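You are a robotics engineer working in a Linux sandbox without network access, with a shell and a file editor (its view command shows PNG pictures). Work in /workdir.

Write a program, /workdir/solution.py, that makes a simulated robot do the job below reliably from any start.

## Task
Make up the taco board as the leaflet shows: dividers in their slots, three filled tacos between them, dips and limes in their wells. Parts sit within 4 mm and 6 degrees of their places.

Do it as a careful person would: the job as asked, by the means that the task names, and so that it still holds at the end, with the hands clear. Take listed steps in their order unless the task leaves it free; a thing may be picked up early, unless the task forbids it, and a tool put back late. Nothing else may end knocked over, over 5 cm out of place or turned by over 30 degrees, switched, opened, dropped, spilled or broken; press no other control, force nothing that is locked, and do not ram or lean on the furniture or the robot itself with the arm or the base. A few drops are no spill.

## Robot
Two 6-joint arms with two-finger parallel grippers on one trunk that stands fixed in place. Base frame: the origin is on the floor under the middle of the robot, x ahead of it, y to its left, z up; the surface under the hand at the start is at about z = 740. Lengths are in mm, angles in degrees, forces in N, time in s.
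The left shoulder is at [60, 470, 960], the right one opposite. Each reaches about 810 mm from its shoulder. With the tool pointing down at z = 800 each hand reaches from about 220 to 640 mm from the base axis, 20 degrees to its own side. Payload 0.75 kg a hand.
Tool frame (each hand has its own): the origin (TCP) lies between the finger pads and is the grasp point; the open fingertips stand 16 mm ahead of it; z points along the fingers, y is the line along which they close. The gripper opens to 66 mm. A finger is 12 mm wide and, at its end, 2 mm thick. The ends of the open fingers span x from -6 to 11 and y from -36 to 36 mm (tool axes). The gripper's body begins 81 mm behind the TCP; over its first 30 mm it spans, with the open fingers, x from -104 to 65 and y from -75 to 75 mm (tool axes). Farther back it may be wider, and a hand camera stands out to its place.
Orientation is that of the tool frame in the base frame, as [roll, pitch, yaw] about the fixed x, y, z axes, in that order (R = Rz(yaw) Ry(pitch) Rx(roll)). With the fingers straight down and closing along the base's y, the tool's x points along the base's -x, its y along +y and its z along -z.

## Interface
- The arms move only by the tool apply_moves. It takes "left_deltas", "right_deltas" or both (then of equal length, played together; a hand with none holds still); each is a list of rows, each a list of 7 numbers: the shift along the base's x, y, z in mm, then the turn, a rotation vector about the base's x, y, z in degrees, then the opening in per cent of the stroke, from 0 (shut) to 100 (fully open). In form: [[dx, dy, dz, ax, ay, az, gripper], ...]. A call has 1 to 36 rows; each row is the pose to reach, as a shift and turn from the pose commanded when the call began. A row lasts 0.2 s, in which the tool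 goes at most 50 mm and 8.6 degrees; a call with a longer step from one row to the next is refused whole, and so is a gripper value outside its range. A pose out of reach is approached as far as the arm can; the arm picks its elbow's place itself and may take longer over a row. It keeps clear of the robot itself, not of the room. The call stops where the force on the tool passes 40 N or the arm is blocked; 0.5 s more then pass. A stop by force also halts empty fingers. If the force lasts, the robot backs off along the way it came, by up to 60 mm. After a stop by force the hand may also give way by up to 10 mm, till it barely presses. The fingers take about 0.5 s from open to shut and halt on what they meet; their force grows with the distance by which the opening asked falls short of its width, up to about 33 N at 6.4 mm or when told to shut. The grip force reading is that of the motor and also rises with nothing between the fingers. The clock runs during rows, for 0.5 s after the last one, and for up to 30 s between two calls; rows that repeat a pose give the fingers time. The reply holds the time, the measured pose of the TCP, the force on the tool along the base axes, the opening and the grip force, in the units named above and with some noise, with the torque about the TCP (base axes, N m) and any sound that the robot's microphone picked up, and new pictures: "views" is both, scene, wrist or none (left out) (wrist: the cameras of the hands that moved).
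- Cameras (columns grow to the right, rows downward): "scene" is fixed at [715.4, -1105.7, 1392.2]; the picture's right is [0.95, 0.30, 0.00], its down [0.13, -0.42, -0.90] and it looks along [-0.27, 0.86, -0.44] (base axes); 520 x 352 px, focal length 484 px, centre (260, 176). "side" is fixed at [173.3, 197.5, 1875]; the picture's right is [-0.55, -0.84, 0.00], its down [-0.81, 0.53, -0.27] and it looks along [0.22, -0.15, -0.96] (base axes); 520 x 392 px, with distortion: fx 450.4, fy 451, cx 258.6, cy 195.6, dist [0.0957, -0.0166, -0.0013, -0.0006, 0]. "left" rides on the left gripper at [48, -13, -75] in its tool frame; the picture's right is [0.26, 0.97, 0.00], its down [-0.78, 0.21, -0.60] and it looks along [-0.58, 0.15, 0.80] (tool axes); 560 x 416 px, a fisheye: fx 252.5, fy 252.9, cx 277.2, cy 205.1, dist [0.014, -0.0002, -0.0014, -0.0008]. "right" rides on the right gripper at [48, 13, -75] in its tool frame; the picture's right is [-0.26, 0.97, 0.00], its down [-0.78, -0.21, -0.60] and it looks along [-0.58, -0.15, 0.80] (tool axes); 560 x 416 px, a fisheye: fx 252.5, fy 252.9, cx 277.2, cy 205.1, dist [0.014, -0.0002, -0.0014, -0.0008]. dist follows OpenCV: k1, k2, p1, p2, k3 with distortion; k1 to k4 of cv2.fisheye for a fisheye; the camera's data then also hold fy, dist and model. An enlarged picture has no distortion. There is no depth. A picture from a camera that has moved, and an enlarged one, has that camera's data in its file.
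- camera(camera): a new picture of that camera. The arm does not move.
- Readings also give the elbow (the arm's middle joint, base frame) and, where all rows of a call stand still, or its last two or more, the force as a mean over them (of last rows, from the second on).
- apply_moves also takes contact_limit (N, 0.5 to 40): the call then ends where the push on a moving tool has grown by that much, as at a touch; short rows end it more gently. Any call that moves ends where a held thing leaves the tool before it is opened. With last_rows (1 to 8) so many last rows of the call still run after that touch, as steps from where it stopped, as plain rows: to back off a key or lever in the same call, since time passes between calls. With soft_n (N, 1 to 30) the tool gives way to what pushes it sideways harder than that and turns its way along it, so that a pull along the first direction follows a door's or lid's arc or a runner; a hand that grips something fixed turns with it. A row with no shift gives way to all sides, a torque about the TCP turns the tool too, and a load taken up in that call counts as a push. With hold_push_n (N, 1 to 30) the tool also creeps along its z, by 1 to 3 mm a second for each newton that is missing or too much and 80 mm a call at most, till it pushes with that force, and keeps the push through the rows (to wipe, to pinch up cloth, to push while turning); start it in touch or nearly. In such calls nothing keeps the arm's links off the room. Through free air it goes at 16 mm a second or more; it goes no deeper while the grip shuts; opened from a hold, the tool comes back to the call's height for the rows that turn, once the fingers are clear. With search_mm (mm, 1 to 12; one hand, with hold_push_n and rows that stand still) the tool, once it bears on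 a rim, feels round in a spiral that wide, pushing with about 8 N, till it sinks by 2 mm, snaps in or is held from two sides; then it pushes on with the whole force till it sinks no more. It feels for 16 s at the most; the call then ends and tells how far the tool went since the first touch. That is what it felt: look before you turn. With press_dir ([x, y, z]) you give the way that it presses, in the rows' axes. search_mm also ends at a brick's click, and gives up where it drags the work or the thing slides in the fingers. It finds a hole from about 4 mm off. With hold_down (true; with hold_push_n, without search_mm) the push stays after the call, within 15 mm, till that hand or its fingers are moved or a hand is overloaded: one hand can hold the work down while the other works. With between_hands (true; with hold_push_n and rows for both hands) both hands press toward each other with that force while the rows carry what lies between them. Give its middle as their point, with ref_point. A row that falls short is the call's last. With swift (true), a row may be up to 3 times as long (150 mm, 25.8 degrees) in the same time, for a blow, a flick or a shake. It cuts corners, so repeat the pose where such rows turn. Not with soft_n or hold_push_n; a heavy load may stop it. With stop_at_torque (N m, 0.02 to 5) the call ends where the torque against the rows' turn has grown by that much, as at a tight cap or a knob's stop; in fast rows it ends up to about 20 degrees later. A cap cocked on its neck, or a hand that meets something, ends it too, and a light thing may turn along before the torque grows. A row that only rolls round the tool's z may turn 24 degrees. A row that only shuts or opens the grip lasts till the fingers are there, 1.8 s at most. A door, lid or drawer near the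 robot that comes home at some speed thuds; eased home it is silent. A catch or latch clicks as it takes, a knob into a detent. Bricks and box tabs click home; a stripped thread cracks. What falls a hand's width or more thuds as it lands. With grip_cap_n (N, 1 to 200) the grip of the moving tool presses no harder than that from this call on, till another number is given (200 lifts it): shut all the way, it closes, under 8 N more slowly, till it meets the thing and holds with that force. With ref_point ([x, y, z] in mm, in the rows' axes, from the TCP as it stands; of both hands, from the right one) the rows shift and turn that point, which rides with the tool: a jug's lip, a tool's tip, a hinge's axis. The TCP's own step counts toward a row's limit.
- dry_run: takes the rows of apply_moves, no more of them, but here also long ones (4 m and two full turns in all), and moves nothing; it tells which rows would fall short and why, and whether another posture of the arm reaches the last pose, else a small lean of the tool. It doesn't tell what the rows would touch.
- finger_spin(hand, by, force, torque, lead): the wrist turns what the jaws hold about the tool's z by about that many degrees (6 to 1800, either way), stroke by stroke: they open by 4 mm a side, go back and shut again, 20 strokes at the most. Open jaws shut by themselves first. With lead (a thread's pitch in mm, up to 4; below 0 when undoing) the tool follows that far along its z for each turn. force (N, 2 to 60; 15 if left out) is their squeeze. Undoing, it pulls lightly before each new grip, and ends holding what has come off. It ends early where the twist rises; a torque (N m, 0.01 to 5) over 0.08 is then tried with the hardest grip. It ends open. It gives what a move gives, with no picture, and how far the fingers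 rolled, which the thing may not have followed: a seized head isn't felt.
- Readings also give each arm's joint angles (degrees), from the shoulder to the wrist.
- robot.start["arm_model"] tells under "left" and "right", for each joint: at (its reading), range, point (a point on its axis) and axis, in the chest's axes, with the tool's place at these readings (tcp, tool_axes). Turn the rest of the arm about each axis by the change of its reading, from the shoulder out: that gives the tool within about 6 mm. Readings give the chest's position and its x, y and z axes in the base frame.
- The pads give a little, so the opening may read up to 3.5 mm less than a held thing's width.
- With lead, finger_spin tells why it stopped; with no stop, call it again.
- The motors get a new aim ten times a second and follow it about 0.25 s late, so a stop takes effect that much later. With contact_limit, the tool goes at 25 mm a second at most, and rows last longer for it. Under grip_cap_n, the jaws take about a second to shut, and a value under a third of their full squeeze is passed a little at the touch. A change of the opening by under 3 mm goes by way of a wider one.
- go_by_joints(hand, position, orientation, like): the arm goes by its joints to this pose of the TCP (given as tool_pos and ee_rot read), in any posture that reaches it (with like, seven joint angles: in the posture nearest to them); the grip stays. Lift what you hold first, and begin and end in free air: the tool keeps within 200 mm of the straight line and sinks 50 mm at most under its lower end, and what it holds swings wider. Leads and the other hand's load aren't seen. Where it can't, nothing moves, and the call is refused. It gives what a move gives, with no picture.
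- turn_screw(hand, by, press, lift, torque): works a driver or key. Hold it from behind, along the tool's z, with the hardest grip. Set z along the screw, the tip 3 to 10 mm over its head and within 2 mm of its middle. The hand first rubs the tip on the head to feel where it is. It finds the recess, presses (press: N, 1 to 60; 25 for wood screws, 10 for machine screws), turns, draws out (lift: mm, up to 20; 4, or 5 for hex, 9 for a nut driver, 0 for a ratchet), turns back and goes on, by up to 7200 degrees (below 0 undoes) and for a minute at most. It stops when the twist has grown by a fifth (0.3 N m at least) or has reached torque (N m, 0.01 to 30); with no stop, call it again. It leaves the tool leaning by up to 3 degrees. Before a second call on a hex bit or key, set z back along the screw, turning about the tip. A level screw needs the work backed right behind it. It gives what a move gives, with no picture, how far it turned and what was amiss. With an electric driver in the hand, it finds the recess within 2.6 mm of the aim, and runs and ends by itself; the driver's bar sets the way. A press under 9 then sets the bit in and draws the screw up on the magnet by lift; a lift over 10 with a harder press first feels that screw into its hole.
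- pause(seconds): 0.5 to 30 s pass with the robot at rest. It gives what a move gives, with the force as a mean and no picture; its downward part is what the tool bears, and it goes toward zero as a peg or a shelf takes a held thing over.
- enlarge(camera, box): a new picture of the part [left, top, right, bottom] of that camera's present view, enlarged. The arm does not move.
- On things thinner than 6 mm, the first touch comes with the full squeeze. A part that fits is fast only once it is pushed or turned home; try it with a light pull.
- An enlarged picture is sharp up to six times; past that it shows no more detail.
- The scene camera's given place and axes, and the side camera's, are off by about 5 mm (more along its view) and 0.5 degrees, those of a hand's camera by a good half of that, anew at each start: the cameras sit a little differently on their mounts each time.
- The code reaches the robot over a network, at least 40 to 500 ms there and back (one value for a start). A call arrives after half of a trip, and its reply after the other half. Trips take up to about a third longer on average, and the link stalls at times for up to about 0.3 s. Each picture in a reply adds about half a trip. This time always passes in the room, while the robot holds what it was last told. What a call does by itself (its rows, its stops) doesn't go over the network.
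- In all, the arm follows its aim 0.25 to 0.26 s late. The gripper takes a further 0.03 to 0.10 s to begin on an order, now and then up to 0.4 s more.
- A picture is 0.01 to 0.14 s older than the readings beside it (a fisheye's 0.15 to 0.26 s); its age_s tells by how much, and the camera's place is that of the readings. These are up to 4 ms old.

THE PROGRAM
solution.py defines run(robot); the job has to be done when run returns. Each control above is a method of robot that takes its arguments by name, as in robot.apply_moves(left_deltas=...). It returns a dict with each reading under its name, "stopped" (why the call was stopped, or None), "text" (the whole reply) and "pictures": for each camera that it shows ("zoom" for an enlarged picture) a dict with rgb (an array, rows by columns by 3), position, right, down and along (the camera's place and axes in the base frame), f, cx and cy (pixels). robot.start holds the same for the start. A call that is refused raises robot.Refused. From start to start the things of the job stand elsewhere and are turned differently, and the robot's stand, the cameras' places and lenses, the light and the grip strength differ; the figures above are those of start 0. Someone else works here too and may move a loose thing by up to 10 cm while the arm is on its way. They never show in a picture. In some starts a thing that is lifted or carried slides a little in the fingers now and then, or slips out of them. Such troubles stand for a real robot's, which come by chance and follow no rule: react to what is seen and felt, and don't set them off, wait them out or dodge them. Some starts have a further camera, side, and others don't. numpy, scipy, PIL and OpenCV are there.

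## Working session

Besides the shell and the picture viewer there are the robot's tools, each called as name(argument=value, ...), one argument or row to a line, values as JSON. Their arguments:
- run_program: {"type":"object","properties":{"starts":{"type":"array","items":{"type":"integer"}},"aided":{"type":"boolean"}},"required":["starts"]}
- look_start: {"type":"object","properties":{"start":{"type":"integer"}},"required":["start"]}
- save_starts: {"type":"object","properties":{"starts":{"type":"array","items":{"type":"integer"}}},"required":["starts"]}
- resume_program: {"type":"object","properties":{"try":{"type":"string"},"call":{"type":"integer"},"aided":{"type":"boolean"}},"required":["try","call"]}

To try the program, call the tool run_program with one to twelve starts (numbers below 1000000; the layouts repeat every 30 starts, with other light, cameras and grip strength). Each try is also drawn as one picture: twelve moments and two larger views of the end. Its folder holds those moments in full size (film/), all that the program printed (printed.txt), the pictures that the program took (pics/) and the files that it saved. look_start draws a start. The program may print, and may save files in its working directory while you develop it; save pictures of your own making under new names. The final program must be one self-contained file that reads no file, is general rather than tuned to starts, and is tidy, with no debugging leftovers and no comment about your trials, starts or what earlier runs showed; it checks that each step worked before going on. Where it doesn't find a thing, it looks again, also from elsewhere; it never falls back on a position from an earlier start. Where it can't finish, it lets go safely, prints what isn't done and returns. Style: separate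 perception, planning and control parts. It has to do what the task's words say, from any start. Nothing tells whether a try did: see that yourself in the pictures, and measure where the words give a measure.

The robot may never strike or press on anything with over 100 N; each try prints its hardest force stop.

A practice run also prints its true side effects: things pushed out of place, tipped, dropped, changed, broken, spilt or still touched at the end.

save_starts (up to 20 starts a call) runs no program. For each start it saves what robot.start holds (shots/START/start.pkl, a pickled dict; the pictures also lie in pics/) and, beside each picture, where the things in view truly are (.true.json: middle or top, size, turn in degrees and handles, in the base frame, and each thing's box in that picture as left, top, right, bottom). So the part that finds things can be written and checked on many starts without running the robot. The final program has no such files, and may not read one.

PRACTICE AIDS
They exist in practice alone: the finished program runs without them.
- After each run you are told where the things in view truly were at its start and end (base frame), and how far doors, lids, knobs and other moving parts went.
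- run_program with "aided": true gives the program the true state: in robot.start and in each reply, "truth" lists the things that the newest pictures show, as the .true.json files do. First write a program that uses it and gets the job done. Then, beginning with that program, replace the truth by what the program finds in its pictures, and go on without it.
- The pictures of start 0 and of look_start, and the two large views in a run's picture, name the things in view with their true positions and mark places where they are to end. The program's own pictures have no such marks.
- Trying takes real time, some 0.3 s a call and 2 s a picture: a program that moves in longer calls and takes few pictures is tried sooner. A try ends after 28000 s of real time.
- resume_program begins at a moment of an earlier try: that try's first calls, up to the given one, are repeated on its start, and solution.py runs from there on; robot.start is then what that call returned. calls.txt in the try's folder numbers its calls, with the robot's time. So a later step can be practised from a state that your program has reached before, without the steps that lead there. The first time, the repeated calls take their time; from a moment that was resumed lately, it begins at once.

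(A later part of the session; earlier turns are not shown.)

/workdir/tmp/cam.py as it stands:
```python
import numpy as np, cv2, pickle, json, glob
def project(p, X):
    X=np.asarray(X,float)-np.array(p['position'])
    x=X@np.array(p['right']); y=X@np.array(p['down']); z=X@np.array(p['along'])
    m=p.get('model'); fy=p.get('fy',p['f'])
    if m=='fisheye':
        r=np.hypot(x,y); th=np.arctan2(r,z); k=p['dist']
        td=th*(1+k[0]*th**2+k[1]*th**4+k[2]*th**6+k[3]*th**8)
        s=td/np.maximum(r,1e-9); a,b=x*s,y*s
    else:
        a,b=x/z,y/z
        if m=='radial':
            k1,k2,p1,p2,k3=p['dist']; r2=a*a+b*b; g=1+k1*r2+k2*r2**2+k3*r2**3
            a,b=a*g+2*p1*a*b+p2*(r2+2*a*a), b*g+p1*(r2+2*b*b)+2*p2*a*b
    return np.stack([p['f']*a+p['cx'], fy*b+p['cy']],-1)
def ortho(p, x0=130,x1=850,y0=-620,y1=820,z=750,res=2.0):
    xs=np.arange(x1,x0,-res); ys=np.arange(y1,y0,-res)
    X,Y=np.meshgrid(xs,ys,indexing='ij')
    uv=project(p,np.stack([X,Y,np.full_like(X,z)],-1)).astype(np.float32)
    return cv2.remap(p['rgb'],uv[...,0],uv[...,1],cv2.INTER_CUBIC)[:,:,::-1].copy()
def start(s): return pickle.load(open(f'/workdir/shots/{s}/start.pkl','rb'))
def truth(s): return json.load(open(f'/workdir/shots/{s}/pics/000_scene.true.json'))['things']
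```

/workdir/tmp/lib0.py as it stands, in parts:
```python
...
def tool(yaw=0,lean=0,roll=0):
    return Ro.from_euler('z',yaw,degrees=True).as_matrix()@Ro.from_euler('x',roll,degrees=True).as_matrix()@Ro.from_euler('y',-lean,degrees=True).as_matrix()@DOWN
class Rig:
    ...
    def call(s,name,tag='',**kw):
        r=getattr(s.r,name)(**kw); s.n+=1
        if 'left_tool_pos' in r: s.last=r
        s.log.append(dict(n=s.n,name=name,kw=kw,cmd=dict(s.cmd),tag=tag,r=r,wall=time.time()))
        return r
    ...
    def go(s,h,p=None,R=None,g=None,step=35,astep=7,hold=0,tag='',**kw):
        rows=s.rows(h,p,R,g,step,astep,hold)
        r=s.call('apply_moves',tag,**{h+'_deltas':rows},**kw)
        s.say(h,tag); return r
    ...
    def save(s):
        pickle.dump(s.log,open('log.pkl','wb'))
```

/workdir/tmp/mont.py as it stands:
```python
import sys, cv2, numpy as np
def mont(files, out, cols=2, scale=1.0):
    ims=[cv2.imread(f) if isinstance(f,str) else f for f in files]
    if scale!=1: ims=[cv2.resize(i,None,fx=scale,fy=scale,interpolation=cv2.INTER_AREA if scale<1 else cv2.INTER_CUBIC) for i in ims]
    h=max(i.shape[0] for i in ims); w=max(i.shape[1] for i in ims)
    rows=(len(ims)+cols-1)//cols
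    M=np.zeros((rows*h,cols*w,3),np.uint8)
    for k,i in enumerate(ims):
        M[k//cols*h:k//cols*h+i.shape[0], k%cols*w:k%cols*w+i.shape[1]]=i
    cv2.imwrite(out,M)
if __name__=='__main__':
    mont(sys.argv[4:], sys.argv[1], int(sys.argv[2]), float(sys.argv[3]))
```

View /workdir/tmp/a.png

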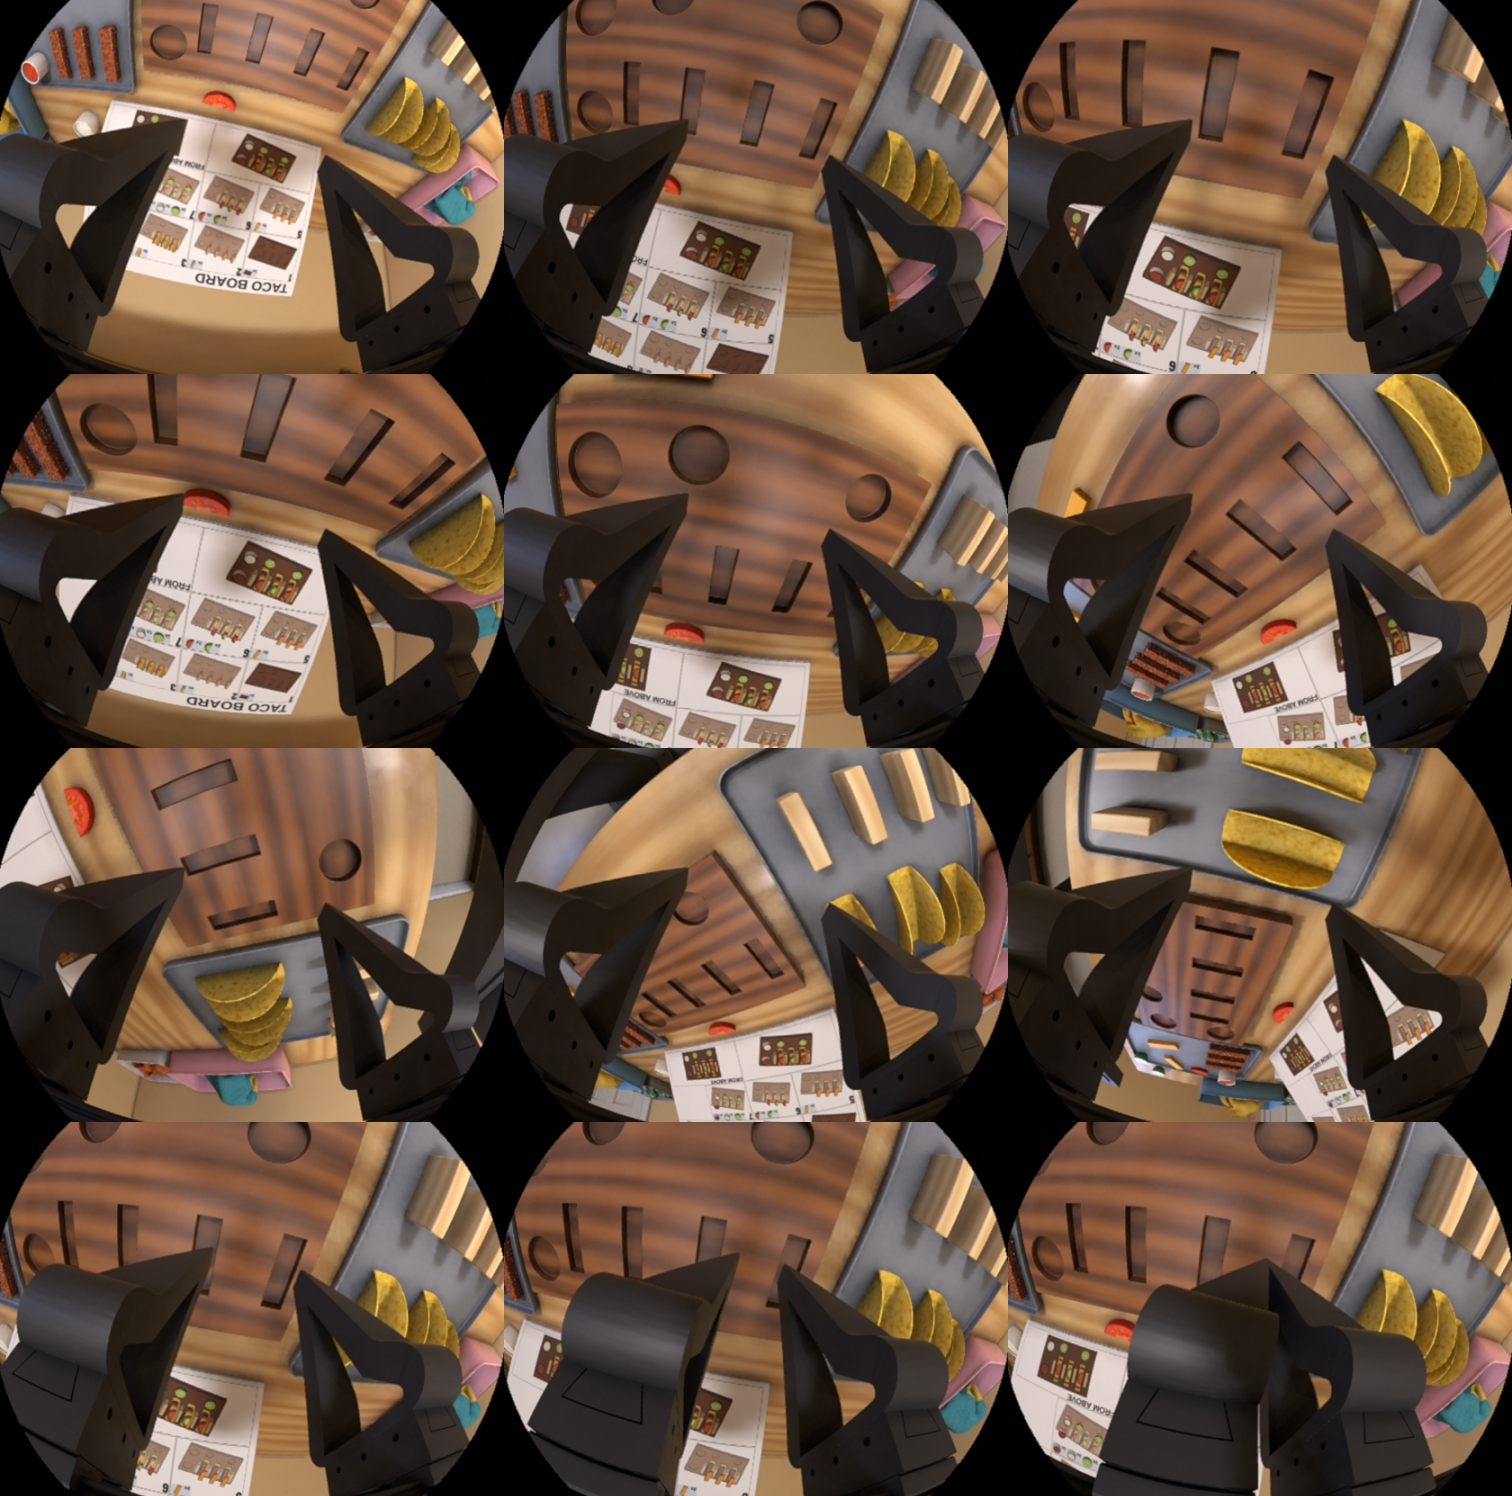

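```bash
cd /workdir && cat > tmp/kin.py <<'E'
import numpy as np
from scipy.spatial.transform import Rotation as Ro
def rx(a): c,s=np.cos(a),np.sin(a); return np.array([[1,0,0],[0,c,-s],[0,s,c]])
def ry(a): c,s=np.cos(a),np.sin(a); return np.array([[c,0,s],[0,1,0],[-s,0,c]])
def rz(a): c,s=np.cos(a),np.sin(a); return np.array([[c,-s,0],[s,c,0],[0,0,1]])
SH={'left':np.array([60,470,960.]),'right':np.array([60,-470,960.])}
L=(306.0,300.0,200.0)
def fk(h,q,L=L):
    R=rz(q[0])@ry(q[1]); p=SH[h]+R[:,2]*L[0]
    R=R@ry(q[2]); p=p+R[:,2]*L[1]
    R=R@rz(q[3])@ry(q[4])@rz(q[5])
    return p+R[:,2]*L[2],R
def ik(h,p,R,L=L):
    w=p-R[:,2]*L[2]-SH[h]; d=np.linalg.norm(w)
    q0=np.arctan2(w[1],w[0]); q2=np.arccos(np.clip((d*d-L[0]**2-L[1]**2)/(2*L[0]*L[1]),-1,1))
    q1=np.arctan2(np.hypot(w[0],w[1]),w[2])-np.arctan2(L[1]*np.sin(q2),L[0]+L[1]*np.cos(q2))
    M=(rz(q0)@ry(q1+q2)).T@R
    return np.array([q0,q1,q2,np.arctan2(M[1,2],M[0,2]),np.arccos(M[2,2]),np.arctan2(M[2,1],-M[2,0])])
def pose(r,h): return np.array(r[h+'_tool_pos']),Ro.from_euler('xyz',r[h+'_ee_rot'],degrees=True).as_matrix()
E
cat > tmp/t3.py <<'E'
import sys,pickle; sys.path.insert(0,'tmp')
from kin import *; from cam import start
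np.set_printoptions(precision=2,suppress=True,linewidth=200)
for s in (0,1,2,3):
    m=start(s)['arm_model']
    for h in m:
        P=np.array(m[h]['point']); print(s,h,P[1],np.linalg.norm(P[3]-P[1]).round(1),np.linalg.norm(P[5]-P[3]).round(1),np.linalg.norm(P[5]-m[h]['tcp']).round(1), np.degrees(ik(h,*pose(start(s),h))),m[h]['at'])
Lg=pickle.load(open('runs/005_start0/log.pkl','rb'))
for l in Lg[1:]:
    if l['name']!='apply_moves': continue
    h='left' if 'left_deltas' in l['kw'] else 'right'; r=l['r']
    q=np.degrees(ik(h,*pose(r,h))); qc=np.degrees(ik(h,*l['cmd'][h])); qr=np.delete(r[h+'_joint angles'],2)*([-1,1,1,-1,1,-1] if h=='left' else 1)
    if l['n']<32 or l['n']>65: print(l['n'],l['tag'],h[0],q.round(0),'ik-read',q-qr,'q-cmd',q-qc,r['chest position'])
E
python3 tmp/t3.py
```

```text
0 left [ 60. 470.   0.] 305.9 300.0 199.7 [-45.37  37.51  61.01  -0.    82.19 -45.27] [45.34, 26.28, 0.0, 72.25, 0.05, 82.2, 45.17]
0 right [  60. -470.    0.] 305.9 300.0 199.7 [34.36 23.14 74.45 -0.05 83.05 34.17] [34.3, 11.95, 0.0, 85.6, 0.01, 83.11, 34.09]
1 left [ 60. 470.   0.] 305.8 300.0 199.7 [-50.73  21.96  64.47  -0.01  94.35 -50.73] [50.73, 10.79, 0.0, 75.62, 0.07, 94.4, 50.65]
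1 right [  60. -470.    0.] 305.9 300.0 199.7 [61.48 34.68 47.22  0.02 98.68 61.38] [61.47, 23.5, 0.0, 58.43, 0.07, 98.72, 61.4]
2 left [ 60. 470.   0.] 305.8 300.0 199.8 [-60.43  28.5   51.84  -0.05 100.38 -60.34] [60.45, 17.29, 0.0, 63.07, 0.04, 100.4, 60.35]
2 right [  60. -470.    0.] 305.9 300.0 199.7 [50.87 22.52 65.65 -0.07 92.55 50.76] [50.87, 11.32, 0.0, 76.86, -0.04, 92.59, 50.76]
3 left [ 60. 470.   0.] 305.9 300.1 199.7 [-60.74  30.86  47.     0.03 102.81 -60.63] [60.71, 19.63, 0.0, 58.25, 0.04, 102.85, 60.61]
3 right [  60. -470.    0.] 305.8 300.0 199.7 [51.54 26.06 62.78  0.08 91.87 51.54] [51.51, 14.81, 0.0, 74.07, 0.11, 91.81, 51.44]
1  r [ 16.  -7. 109.   0.  79.  16.] ik-read [ -0.1   11.2  -11.23  -0.02  -0.03   0.05] q-cmd [ 0.04  0.74 -1.18  0.28  0.67 -0.01] [-0.0, -0.0, 960.0]
2 cal l [-49.  39.  52.  15.  76. -51.] ik-read [ -0.02  11.14 -11.18   0.05  -0.12  -0.03] q-cmd [-0.05 -0.47  0.11 -0.18  0.32  0.18] [-0.0, -0.0, 960.0]
3 cal l [-39.  43.  61.   0.  75. -39.] ik-read [ -0.02  11.16 -11.21   0.1   -0.03  -0.05] q-cmd [ 0.02 -1.06 -0.02  0.1   0.   -0.  ] [-0.0, -0.0, 960.0]
4 cal l [-33.  47.  66.  -0.  66. -33.] ik-read [  0.    11.23 -11.16   0.04  -0.03  -0.02] q-cmd [ 0.05 -1.46  0.76 -0.16 -0.35  0.12] [-0.0, -0.0, 960.0]
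5 cal l [-49.  47.  71.  32.  46. -68.] ik-read [ -0.02  11.21 -11.24   0.01   0.02  -0.07] q-cmd [ 0.39 -1.22  1.22 -0.02 -0.58  0.27] [-0.0, -0.0, 960.0]
6 cal l [-49.  47.  67.   0.  67. -49.] ik-read [ -0.04  11.22 -11.19   0.08  -0.04  -0.07] q-cmd [ 0.    0.6   1.61  0.08 -1.22 -0.13] [-0.0, -0.0, 960.0]
7 cal l [-35.  43.  70.  -1.  69.  26.] ik-read [ -0.    11.24 -11.21  -0.     0.07   0.02] q-cmd [ 0.32  1.81 -0.59 -1.2   1.09  0.94] [-0.0, -0.0, 960.0]
8 cal l [ -39.   45.   63.    1.   72. -100.] ik-read [ -0.09  11.18 -11.26   0.14   0.05  -0.1 ] q-cmd [-0.34 -0.47 -0.11  1.04  0.75 -0.76] [-0.0, -0.0, 960.0]
9 cal l [-31.  16. 105.  -1.  60.  15.] ik-read [  0.    11.12 -11.15   0.03  -0.12  -0.07] q-cmd [ 0.47  0.49 -0.72 -1.47  1.29  1.3 ] [-0.0, -0.0, 960.0]
10 cal l [-16.  36.  74.  -1.  71.  75.] ik-read [ -0.04  11.23 -11.13  -0.05  -0.1   -0.08] q-cmd [ 0.2   0.06 -0.92 -1.35  2.06  0.47] [-0.0, -0.0, 960.0]
11  l [-35.  41.  74.  -0.  65. -35.] ik-read [ -0.02  11.12 -11.07   0.07  -0.1   -0.08] q-cmd [ 0.2  -1.28  1.1  -0.33 -0.27  0.64] [-0.0, -0.0, 960.0]
12 step0 l [-35.  41.  73.  -0.  65. -35.] ik-read [ -0.01  11.22 -11.23   0.08   0.    -0.14] q-cmd [ 0.1  -1.19  1.02 -0.42 -0.33  0.48] [-0.0, -0.0, 960.0]
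13 step0 l [-35.  41.  73.  -0.  65. -35.] ik-read [  0.    11.16 -11.21   0.05  -0.    -0.11] q-cmd [ 0.01 -1.37  1.23 -0.45 -0.51  0.4 ] [-0.0, -0.0, 960.0]
14 step0 l [-35.  42.  72.  -0.  65. -35.] ik-read [  0.01  11.14 -11.12   0.06  -0.07  -0.1 ] q-cmd [ 0.02 -1.21  1.11 -0.44 -0.54  0.31] [-0.0, -0.0, 960.0]
15 step0 l [-35.  42.  72.  -1.  65. -34.] ik-read [  0.03  11.2  -11.12  -0.01  -0.04  -0.06] q-cmd [ 0.04 -1.28  1.2  -0.51 -0.49  0.35] [-0.0, -0.0, 960.0]
16 step0 l [-35.  42.  72.  -0.  65. -34.] ik-read [ -0.04  11.13 -11.17   0.05  -0.11  -0.06] q-cmd [-0.03 -1.27  1.15 -0.45 -0.52  0.25] [-0.0, -0.0, 960.0]
17 step0 l [-35.  42.  71.  -0.  66. -34.] ik-read [ -0.03  11.23 -11.18   0.05  -0.09  -0.05] q-cmd [-0.02 -1.3   1.33 -0.45 -0.68  0.26] [-0.0, -0.0, 960.0]
18 step0 l [-35.  42.  71.  -0.  66. -34.] ik-read [ -0.03  11.16 -11.16   0.05  -0.04  -0.04] q-cmd [ 0.08 -1.04  0.86 -0.45 -0.46  0.36] [-0.0, -0.0, 960.0]
19 step0 l [-35.  42.  71.  -0.  66. -34.] ik-read [ -0.02  11.15 -11.1    0.05  -0.09  -0.04] q-cmd [ 0.18 -0.83  0.52 -0.45 -0.34  0.47] [-0.0, -0.0, 960.0]
20 step0 l [-35.  42.  72.  -0.  66. -34.] ik-read [  0.03  11.19 -11.19   0.08  -0.05  -0.1 ] q-cmd [ 0.24 -0.57  0.55 -0.42 -0.12  0.51] [-0.0, -0.0, 960.0]
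21 step0 l [-35.  43.  72.  -0.  65. -34.] ik-read [ -0.02  11.2  -11.14   0.1   -0.07  -0.06] q-cmd [ 0.29 -0.33  0.5  -0.4  -0.18  0.55] [-0.0, -0.0, 960.0]
22 step0 l [-35.  42.  72.  -0.  65. -35.] ik-read [ -0.    11.16 -11.17   0.04  -0.11  -0.01] q-cmd [ 0.31 -0.16  0.28 -0.46 -0.05  0.6 ] [-0.0, -0.0, 960.0]
23 step0 l [-35.  42.  73.  -0.  65. -35.] ik-read [ -0.01  11.15 -11.12   0.09  -0.07  -0.03] q-cmd [ 0.31  0.05  0.45 -0.41 -0.14  0.58] [-0.0, -0.0, 960.0]
24 step0 l [-35.  42.  73.  -0.  65. -35.] ik-read [ -0.04  11.1  -11.13   0.06  -0.1   -0.05] q-cmd [ 0.28  0.22  0.45 -0.44 -0.1   0.57] [-0.0, -0.0, 960.0]
25 step0 l [-35.  42.  73.  -0.  65. -35.] ik-read [ -0.03  11.11 -11.11   0.08  -0.09  -0.05] q-cmd [ 0.29  0.45  0.3  -0.42 -0.03  0.58] [-0.0, -0.0, 960.0]
26 step1 l [-35.  42.  74.  -0.  65. -35.] ik-read [  0.07  11.22 -11.16   0.02  -0.07  -0.02] q-cmd [ 0.15  0.61  0.18 -0.48  0.01  0.46] [-0.0, -0.0, 960.0]
27 step1 l [-35.  42.  74.  -0.  65. -35.] ik-read [  0.05  11.24 -11.25   0.07  -0.02  -0.07] q-cmd [-0.02  0.78  0.12 -0.43  0.17  0.27] [-0.0, -0.0, 960.0]
28 step1 l [-35.  42.  74.  -0.  65. -35.] ik-read [ -0.01  11.15 -11.14   0.08  -0.13  -0.02] q-cmd [-0.02  0.84  0.16 -0.42  0.07  0.27] [-0.0, -0.0, 960.0]
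29 step1 l [-35.  42.  74.  -0.  64. -35.] ik-read [  0.02  11.09 -11.08   0.08  -0.14  -0.09] q-cmd [-0.05  0.94  0.06 -0.42  0.08  0.24] [-0.0, -0.0, 960.0]
30 step1 l [-35.  42.  75.  -0.  64. -34.] ik-read [ -0.07  11.17 -11.19   0.11  -0.07  -0.09] q-cmd [-0.08  1.07 -0.01 -0.39  0.16  0.19] [-0.0, -0.0, 960.0]
31 step1 l [-35.  42.  75.  -0.  64. -34.] ik-read [  0.05  11.19 -11.19   0.05  -0.    -0.05] q-cmd [-0.02  1.24 -0.07 -0.45  0.13  0.28] [-0.0, -0.0, 960.0]
66  l [ -5.  -9. 110.  -1.  79.  -5.] ik-read [  0.01  11.21 -11.21  -0.01  -0.04  -0.07] q-cmd [-0.02  0.55 -1.36 -0.61  0.77  0.19] [-0.0, -0.0, 960.0]
67 cal r [53. 43. 47. -8. 72. 25.] ik-read [ -0.02  11.2  -11.21   0.08  -0.07   0.04] q-cmd [-0.45 -0.56  1.09  0.74 -0.74 -0.3 ] [-0.0, -0.0, 960.0]
68 cal r [51. 62. 29. -0. 89. 50.] ik-read [  0.05  11.13 -11.14  -0.02  -0.04   0.06] q-cmd [ 0.07 -1.    2.04 -0.22 -1.09 -0.43] [-0.0, -0.0, 960.0]
69 cal r [ 60.  68.  32. -28.  67.  68.] ik-read [ -0.01  11.15 -11.02  -0.07  -0.04   0.16] q-cmd [-0.1  -0.72  1.92 -0.04 -0.71 -0.08] [-0.0, -0.0, 960.0]
70 cal r [58. 58. 47. -1. 76. 58.] ik-read [  0.02  11.17 -11.11  -0.01  -0.05   0.07] q-cmd [ 0.22  1.84  0.08 -0.61 -0.4   0.26] [-0.0, -0.0, 960.0]
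71 cal r [51. 63. 31.  1. 86. -9.] ik-read [ -0.04  11.19 -11.08  -0.02  -0.1    0.01] q-cmd [-0.13 -0.28  0.63  0.68 -0.14  0.03] [-0.0, -0.0, 960.0]
72 cal r [ 38.  46.  60.   1.  76. -52.] ik-read [ -0.02  11.17 -11.13   0.1   -0.07  -0.02] q-cmd [-0.38  2.41 -1.19  1.2   1.55 -0.78] [-0.0, -0.0, 960.0]
```

```bash
cd /workdir && cat >> tmp/lib0.py <<'E'
def project(p, X):
    X=np.asarray(X,float)-np.array(p['position'])
    x=X@np.array(p['right']); y=X@np.array(p['down']); z=X@np.array(p['along'])
    m=p.get('model'); fy=p.get('fy',p['f'])
    if m=='fisheye':
        r=np.hypot(x,y); th=np.arctan2(r,z); k=p['dist']
        td=th*(1+k[0]*th**2+k[1]*th**4+k[2]*th**6+k[3]*th**8)
        s=td/np.maximum(r,1e-9); a,b=x*s,y*s
    else:
        a,b=x/z,y/z
        if m=='radial':
            k1,k2,p1,p2,k3=p['dist']; r2=a*a+b*b; g=1+k1*r2+k2*r2**2+k3*r2**3
            a,b=a*g+2*p1*a*b+p2*(r2+2*a*a), b*g+p1*(r2+2*b*b)+2*p2*a*b
    return np.stack([p['f']*a+p['cx'], fy*b+p['cy']],-1)
def zoom(g,cam,X,half,tag,p=None):
    p=p or g.r.start['pictures'][cam]; uv=project(p,X); h,w=p['rgb'].shape[:2]
    r=half*p['f']/np.linalg.norm(np.array(X)-p['position']); a=1 if cam in('left','right') else h/w
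    try: return g.call('enlarge',tag,camera=cam,box=[float(max(0,uv[0]-r)),float(max(0,uv[1]-r*a)),float(min(w,uv[0]+r)),float(min(h,uv[1]+r*a))])
    except Exception as e: print(tag,e)
import builtins
_f=[]
def print(*a):
    if not _f: _f.append(open('log.txt','w'))
    builtins.print(*a,file=_f[0],flush=True)
E
cat tmp/lib0.py - > solution.py <<'E'
def run(robot):
    g=Rig(robot)
    try:
        g.go('left',[200,750,1050],tool()); g.go('right',[150,-150,1100],tool())
        zoom(g,'side',[500,107,764],230,'board')
        for k,(x,y) in enumerate([(545,190),(545,30),(450,190),(450,30)]): zoom(g,'side',[x,y,764],120,'board%d'%k)
        for n,X in dict(shell=[569,343,770],div=[436,336,770],meat=[597,-192,750],avo=[386,-189,750],tom=[470,-282,750],dip=[450,-445,760],cream=[535,-300,760],lime=[370,-310,760],lime2=[640,-285,760],cheese=[479,-192,750]).items():
            zoom(g,'side',X,100,'t_'+n); zoom(g,'scene',X,85,'s_'+n)
        zoom(g,'scene',[440,10,764],100,'s_well'); zoom(g,'scene',[550,50,764],100,'s_slot')
        for yaw,o in((-25,100),(65,100),(65,37),(155,37)):
            g.go('right',[350,-330,950],tool(yaw),g=o,hold=3); zoom(g,'scene',np.array(g.pose('right')[0])+[0,0,50],150,'f_%d_%d'%(yaw,o))
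        zoom(g,'scene',np.array(g.pose('right')[0])+[0,0,100],250,'f_all')
        g.go('right',[350,-330,950],tool(0),g=100)
        r=g.go('left',[600,90,900],tool(-30,40),views='wrist',hold=2)
        zoom(g,'left',[705,75,765],90,'leaf',r['pictures']['left'])
        zoom(g,'left',[715,230,775],100,'leaf2',r['pictures']['left'])
    finally: g.save()
E
cat > tmp/show.py <<'E'
import sys,pickle,re,cv2; sys.path.insert(0,'/workdir/tmp')
from mont import mont
L=pickle.load(open(sys.argv[1]+'/log.pkl','rb')); ims=[]
for l in L:
    if re.fullmatch(sys.argv[2],l['tag']):
        for p in l['r'].get('pictures',{}).values():
            i=p['rgb'][:,:,::-1].copy(); cv2.putText(i,f"{l['n']} {l['tag']}",(3,15),0,0.5,(255,255,255),1); ims.append(i)
mont(ims,'/workdir/tmp/'+(sys.argv[5] if len(sys.argv)>5 else 'a')+'.png',int(sys.argv[3]),float(sys.argv[4]))
E
```

```text
(no output)
```

run_program(
  starts=[25],
)

```text
start 25: the program ran to its end; ended at 57 s after 42 calls; force stops 1, the hardest at 53 N; side effects: none; picture: runs/006_start25/film.png
truly, at the start (base frame, mm): taco board middle [500.0, 107.0, 752.0], turned -88.0 degrees; taco divider middle [409.0, 518.0, 766.0], turned -90.0 degrees; taco divider middle [409.0, 458.0, 766.0], turned -90.0 degrees; taco divider middle [409.0, 398.0, 766.0], turned -90.0 degrees; taco divider middle [436.0, 336.0, 766.0], turned 79.0 degrees; stand-up shell middle [569.0, 513.0, 774.0], turned -90.0 degrees; taco meat portion middle [564.0, -85.0, 754.0], turned -88.0 degrees; cheese stick middle [322.0, 9.0, 746.0], turned -19.0 degrees; tomato slice middle [470.0, -282.0, 750.0], turned 151.0 degrees; stand-up shell middle [569.0, 428.0, 774.0], turned -90.0 degrees; taco meat portion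 middle [597.0, -164.0, 754.0], turned -90.0 degrees; cheese stick middle [479.0, -164.0, 750.0], turned -90.0 degrees; avocado slice middle [386.0, -189.0, 750.0], turned 65.0 degrees; stand-up shell middle [569.0, 343.0, 774.0], turned -90.0 degrees; taco meat portion middle [597.0, -220.0, 754.0], turned -90.0 degrees; cheese stick middle [479.0, -220.0, 750.0], turned -90.0 degrees
truly, at the end (base frame, mm): taco board middle [500.0, 107.0, 752.0], turned -88.0 degrees; taco divider middle [409.0, 518.0, 766.0], turned -90.0 degrees; taco divider middle [409.0, 458.0, 766.0], turned -90.0 degrees; taco divider middle [409.0, 398.0, 766.0], turned -90.0 degrees; taco divider middle [436.0, 336.0, 766.0], turned 79.0 degrees; stand-up shell middle [569.0, 513.0, 774.0], turned -90.0 degrees; taco meat portion middle [564.0, -85.0, 754.0], turned -88.0 degrees; cheese stick middle [322.0, 9.0, 746.0], turned -19.0 degrees; tomato slice middle [470.0, -282.0, 750.0], turned 151.0 degrees; stand-up shell middle [569.0, 428.0, 774.0], turned -90.0 degrees; taco meat portion middle [597.0, -164.0, 754.0], turned -90.0 degrees; cheese stick middle [479.0, -164.0, 750.0], turned -90.0 degrees; avocado slice middle [386.0, -189.0, 750.0], turned 65.0 degrees; stand-up shell middle [569.0, 343.0, 774.0], turned -90.0 degrees; taco meat portion middle [597.0, -220.0, 754.0], turned -90.0 degrees; cheese stick middle [479.0, -220.0, 750.0], turned -90.0 degrees
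```

```bash
cd /workdir && cat runs/006_start25/log.txt | cut -c1-260; python3 tmp/show.py runs/006_start25 'f_.*|leaf.*|' 3 1.0 a;  python3 tmp/show.py runs/006_start25 '[st]_(shell|div|avo|dip|cream|lime|well|slot)|s_meat' 4 0.8 b
```

```text
1  left 5.6 cmd [ 200.  750. 1050.] err [  1.6 -29.    9.8] [-3.2   0.01 -0.3 ] F [-1.2, -7.1, 2.9] op 65.9 0.1 stopped in row 21 (left hand): the force on the tool passed its limit at 53 N (the readings are from after the stop); the commanded pose is now the 
2  right 7.9 cmd [ 150. -150. 1100.] err [ 1.   1.9 -6.8] [-1.3 -0.1 -0. ] F [0.5, -0.4, -5.0] op 66.0 0.0 
30  right 29.4 cmd [ 350. -330.  950.] err [-2.5 -1.   7.2] [ 0.38 -0.84  0.1 ] F [0.2, 1.3, 4.2] op 66.0 0.1 
32  right 34.2 cmd [ 350. -330.  950.] err [-4.2 -1.5  3. ] [ 0.83  0.83 -0.1 ] F [-5.9, -2.9, -1.0] op 66.0 0.1 
34  right 36.8 cmd [ 350. -330.  950.] err [-3.8 -1.4  3.3] [ 0.88  0.69 -0.1 ] F [-3.5, -2.1, -0.2] op 24.4 0.1 
36  right 41.6 cmd [ 350. -330.  950.] err [-2.9 -2.5  3.1] [-0.53  1.69 -0.49] F [-5.8, -2.9, -2.6] op 24.4 0.0 
39  right 49.4 cmd [ 350. -330.  950.] err [-1.1 -1.4 -1.2] [0.1 0.6 0.1] F [5.3, 3.3, -0.6] op 66.4 0.0 
40  left 55.3 cmd [600.  90. 900.] err [ -1.2 -27.    3.7] [-0.92  1.01 -1.99] F [-12.0, 10.7, -1.5] op 65.9 0.0 
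```

View /workdir/tmp/a.png

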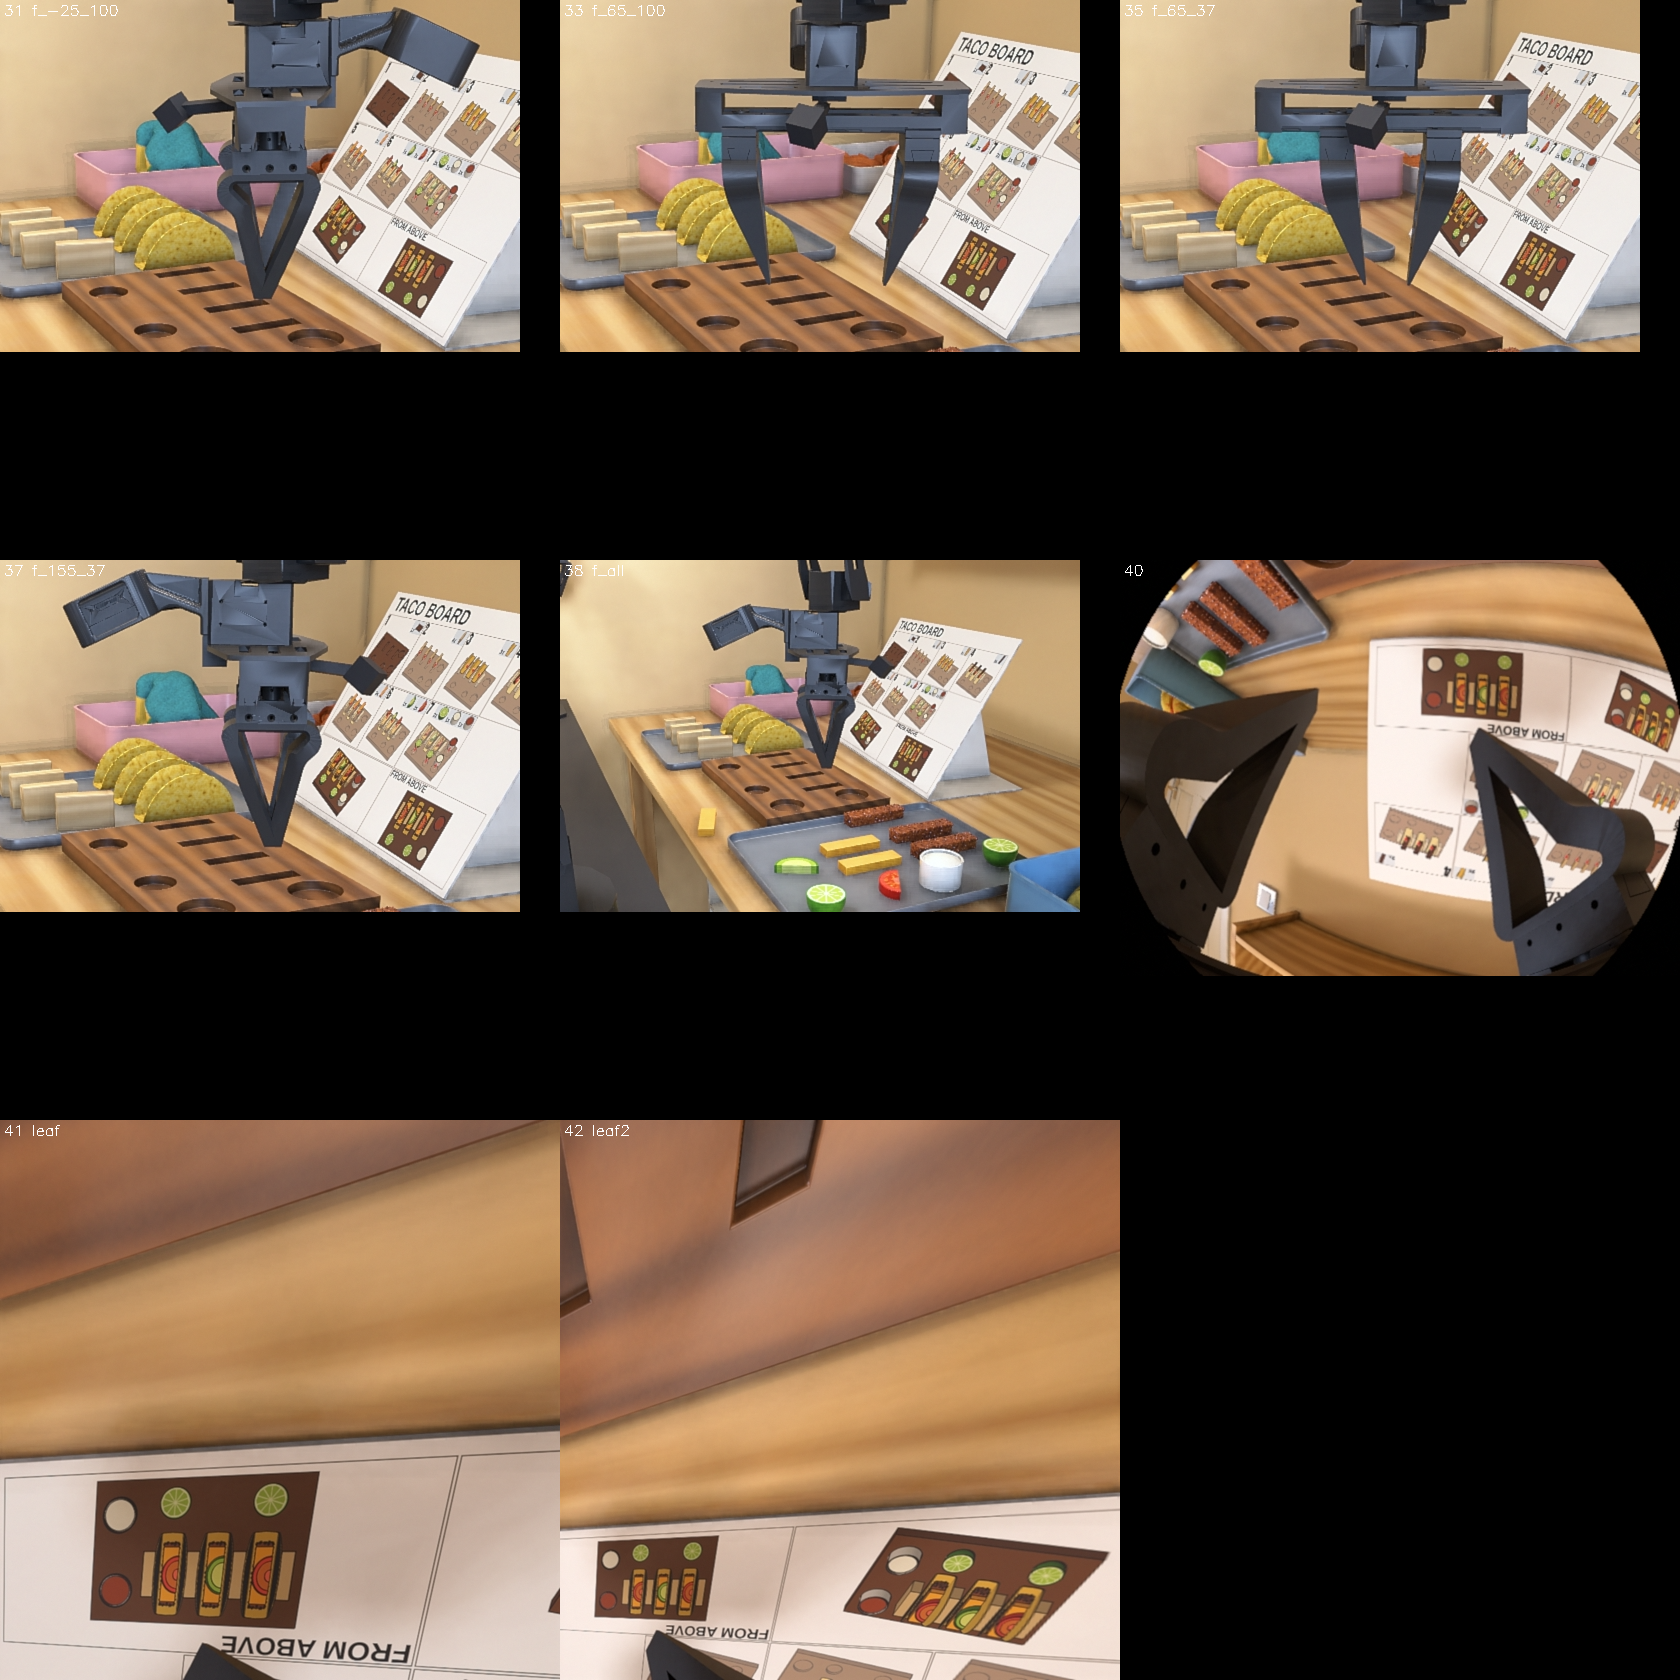

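View /workdir/tmp/b.png

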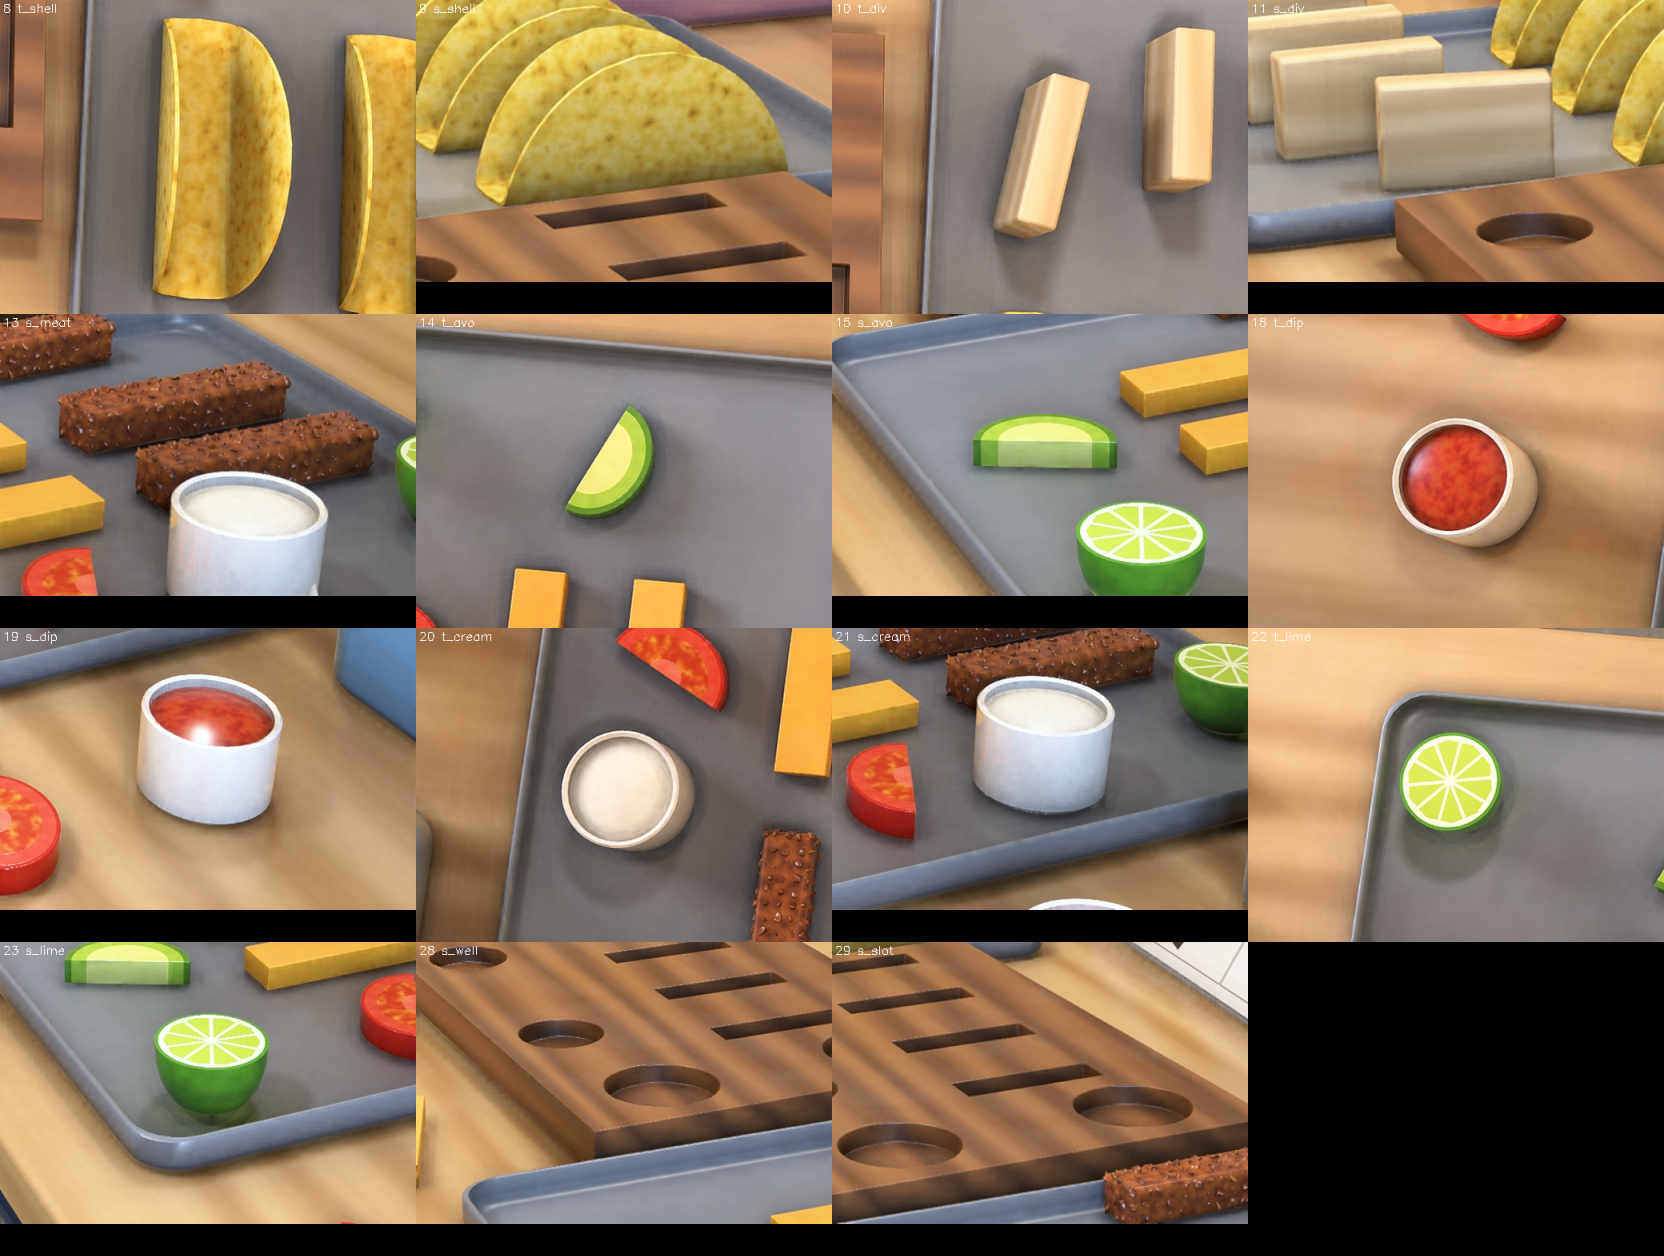

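```bash
cd /workdir && head -1 runs/006_start25/log.txt | cut -c150-; cat > tmp/t4.py <<'E'
import sys,pickle; sys.path.insert(0,'tmp')
from cam import *
from scipy.optimize import least_squares
from scipy.spatial.transform import Rotation as Ro
from scipy.ndimage import map_coordinates, gaussian_filter
np.set_printoptions(precision=2,suppress=True,linewidth=200)
L={l['tag']:l['r']['pictures'].get('zoom') for l in pickle.load(open('runs/006_start25/log.pkl','rb'))}
p=L['board']
def B(x,y,z=764,yaw=2):
    c,s=np.cos(np.radians(yaw)),np.sin(np.radians(yaw)); return np.stack([500+c*x-s*y,107+s*x+c*y,z+0*x],-1)
X,Y=np.meshgrid(np.arange(130,-130,-.3333),np.arange(180,-180,-.3333),indexing='ij')
uv=project(p,B(X,Y)).astype('f4'); o=cv2.remap(p['rgb'],uv[...,0],uv[...,1],cv2.INTER_CUBIC)[:,:,::-1].copy()
cv2.imwrite('tmp/a.png',o)
E
python3 tmp/t4.py
```

```text
rce on the tool passed its limit at 53 N (the readings are from after the stop); the commanded pose is now the measured one
```

View /workdir/tmp/a.png

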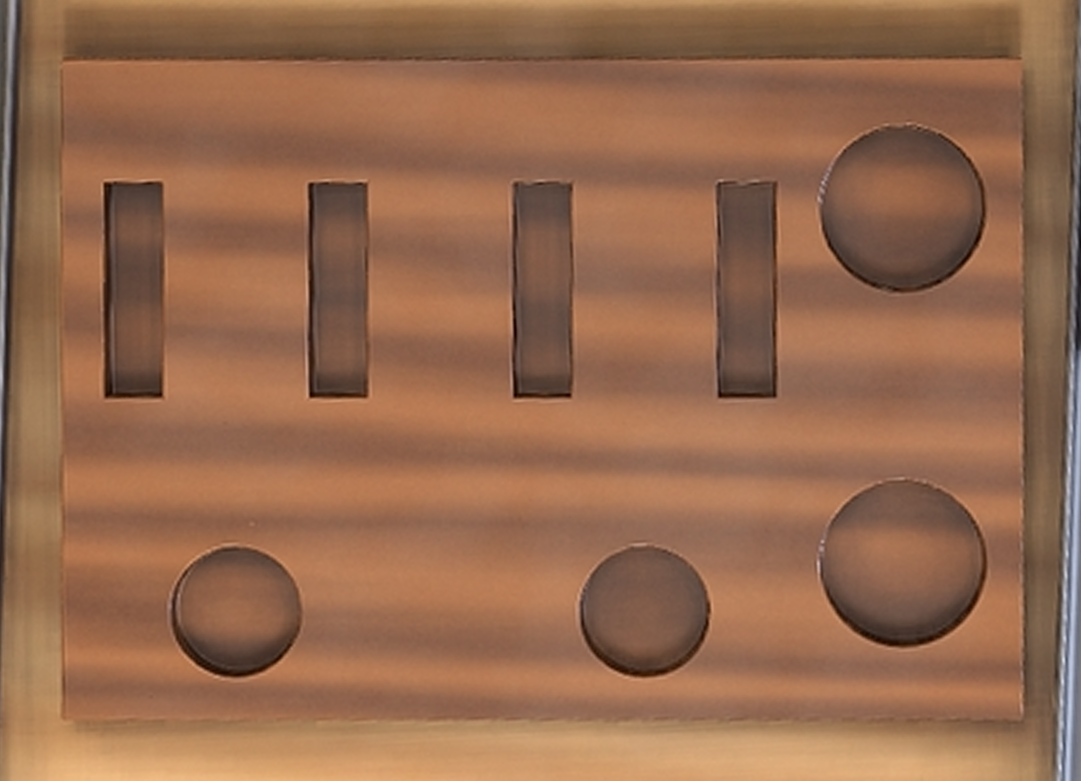

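```bash
cd /workdir && cat > tmp/t5.py <<'E'
import sys,pickle; sys.path.insert(0,'tmp')
from cam import *
from kin import pose
np.set_printoptions(precision=2,suppress=True,linewidth=200)
LL=pickle.load(open('runs/006_start25/log.pkl','rb'))
L={l['tag']:l['r']['pictures'].get('zoom') for l in LL}
im=L['leaf']['rgb']; big=cv2.resize(im,None,fx=4,fy=4,interpolation=cv2.INTER_CUBIC)
m=(big[:,:,2]<118).astype('u1'); n,lab=cv2.connectedComponents(m); m=(lab==lab[430*4,120*4]).astype('u1')
c=max(cv2.findContours(m,0,1)[0],key=cv2.contourArea)[:,0].astype('f4'); q=cv2.approxPolyDP(c,20,True)[:,0]; print(q/4)
lines=[]
for a,b in zip(q,np.roll(q,-1,0)):
    d=(b-a)/np.linalg.norm(b-a); t=(c-a)@d/np.linalg.norm(b-a); k=(abs((c-a)@[-d[1],d[0]])<10)&(t>.05)&(t<.95)
    v=cv2.fitLine(c[k],cv2.DIST_HUBER,0,.01,.01)[:,0]; lines.append([-v[1],v[0],v[1]*v[2]-v[0]*v[3]])
Q=np.array([np.cross(lines[i-1],lines[i]) for i in range(4)]); Q=Q[:,:2]/Q[:,2:]
cen=Q.mean(0); dst=np.array([[0 if p[0]>cen[0] else 1280, 0 if p[1]>cen[1] else 880] for p in Q],'f4')
o=cv2.warpPerspective(big,cv2.getPerspectiveTransform(Q.astype('f4'),dst),(1280,880),flags=cv2.INTER_CUBIC)[:,:,::-1].copy()
o=cv2.convertScaleAbs(o,alpha=1.4)
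for y in(102,34,-34):
    cx,cy=int(640-4*y),int(440-4*33); cv2.rectangle(o,(cx-50,cy-116),(cx+50,cy+116),(255,255,0),1)
cv2.imwrite('tmp/a.png',o[:600,:1000])
# fingers
outs=[]
for tag,ax in(('f_65_37',1),('f_-25_100',0)):
    i=[k for k,l in enumerate(LL) if l['tag']==tag][0]; p0,R=pose(LL[i-1]['r'],'right'); print(R.T@(L[tag]['position']-p0))
    Z,U=np.meshgrid(np.arange(-170,30,1/3),np.arange(-90,90,1/3) if ax else np.arange(-145,85,1/3),indexing='ij')
    T=np.zeros(Z.shape+(3,)); T[...,2]=Z; T[...,ax]=U
    uv=project(L[tag],p0+T@R.T).astype('f4'); o=cv2.remap(L[tag]['rgb'],uv[...,0],uv[...,1],cv2.INTER_CUBIC)[:,:,::-1].copy()
    o[::30,::3]=(0,255,0); o[::3,(0 if ax else 15)::30]=(0,255,0); o[510]=(0,0,255); o[:,270 if ax else 435]=(0,0,255); outs.append(o)
cv2.imwrite('tmp/b.png',np.hstack(outs))
E
python3 tmp/t5.py
```

```text
[[319.75 351.25]
 [ 97.5  361.25]
 [ 90.25 499.25]
 [294.5  508.5 ]]
[ 608.72   11.61 -183.44]
[   9.72 -609.   -181.97]
```

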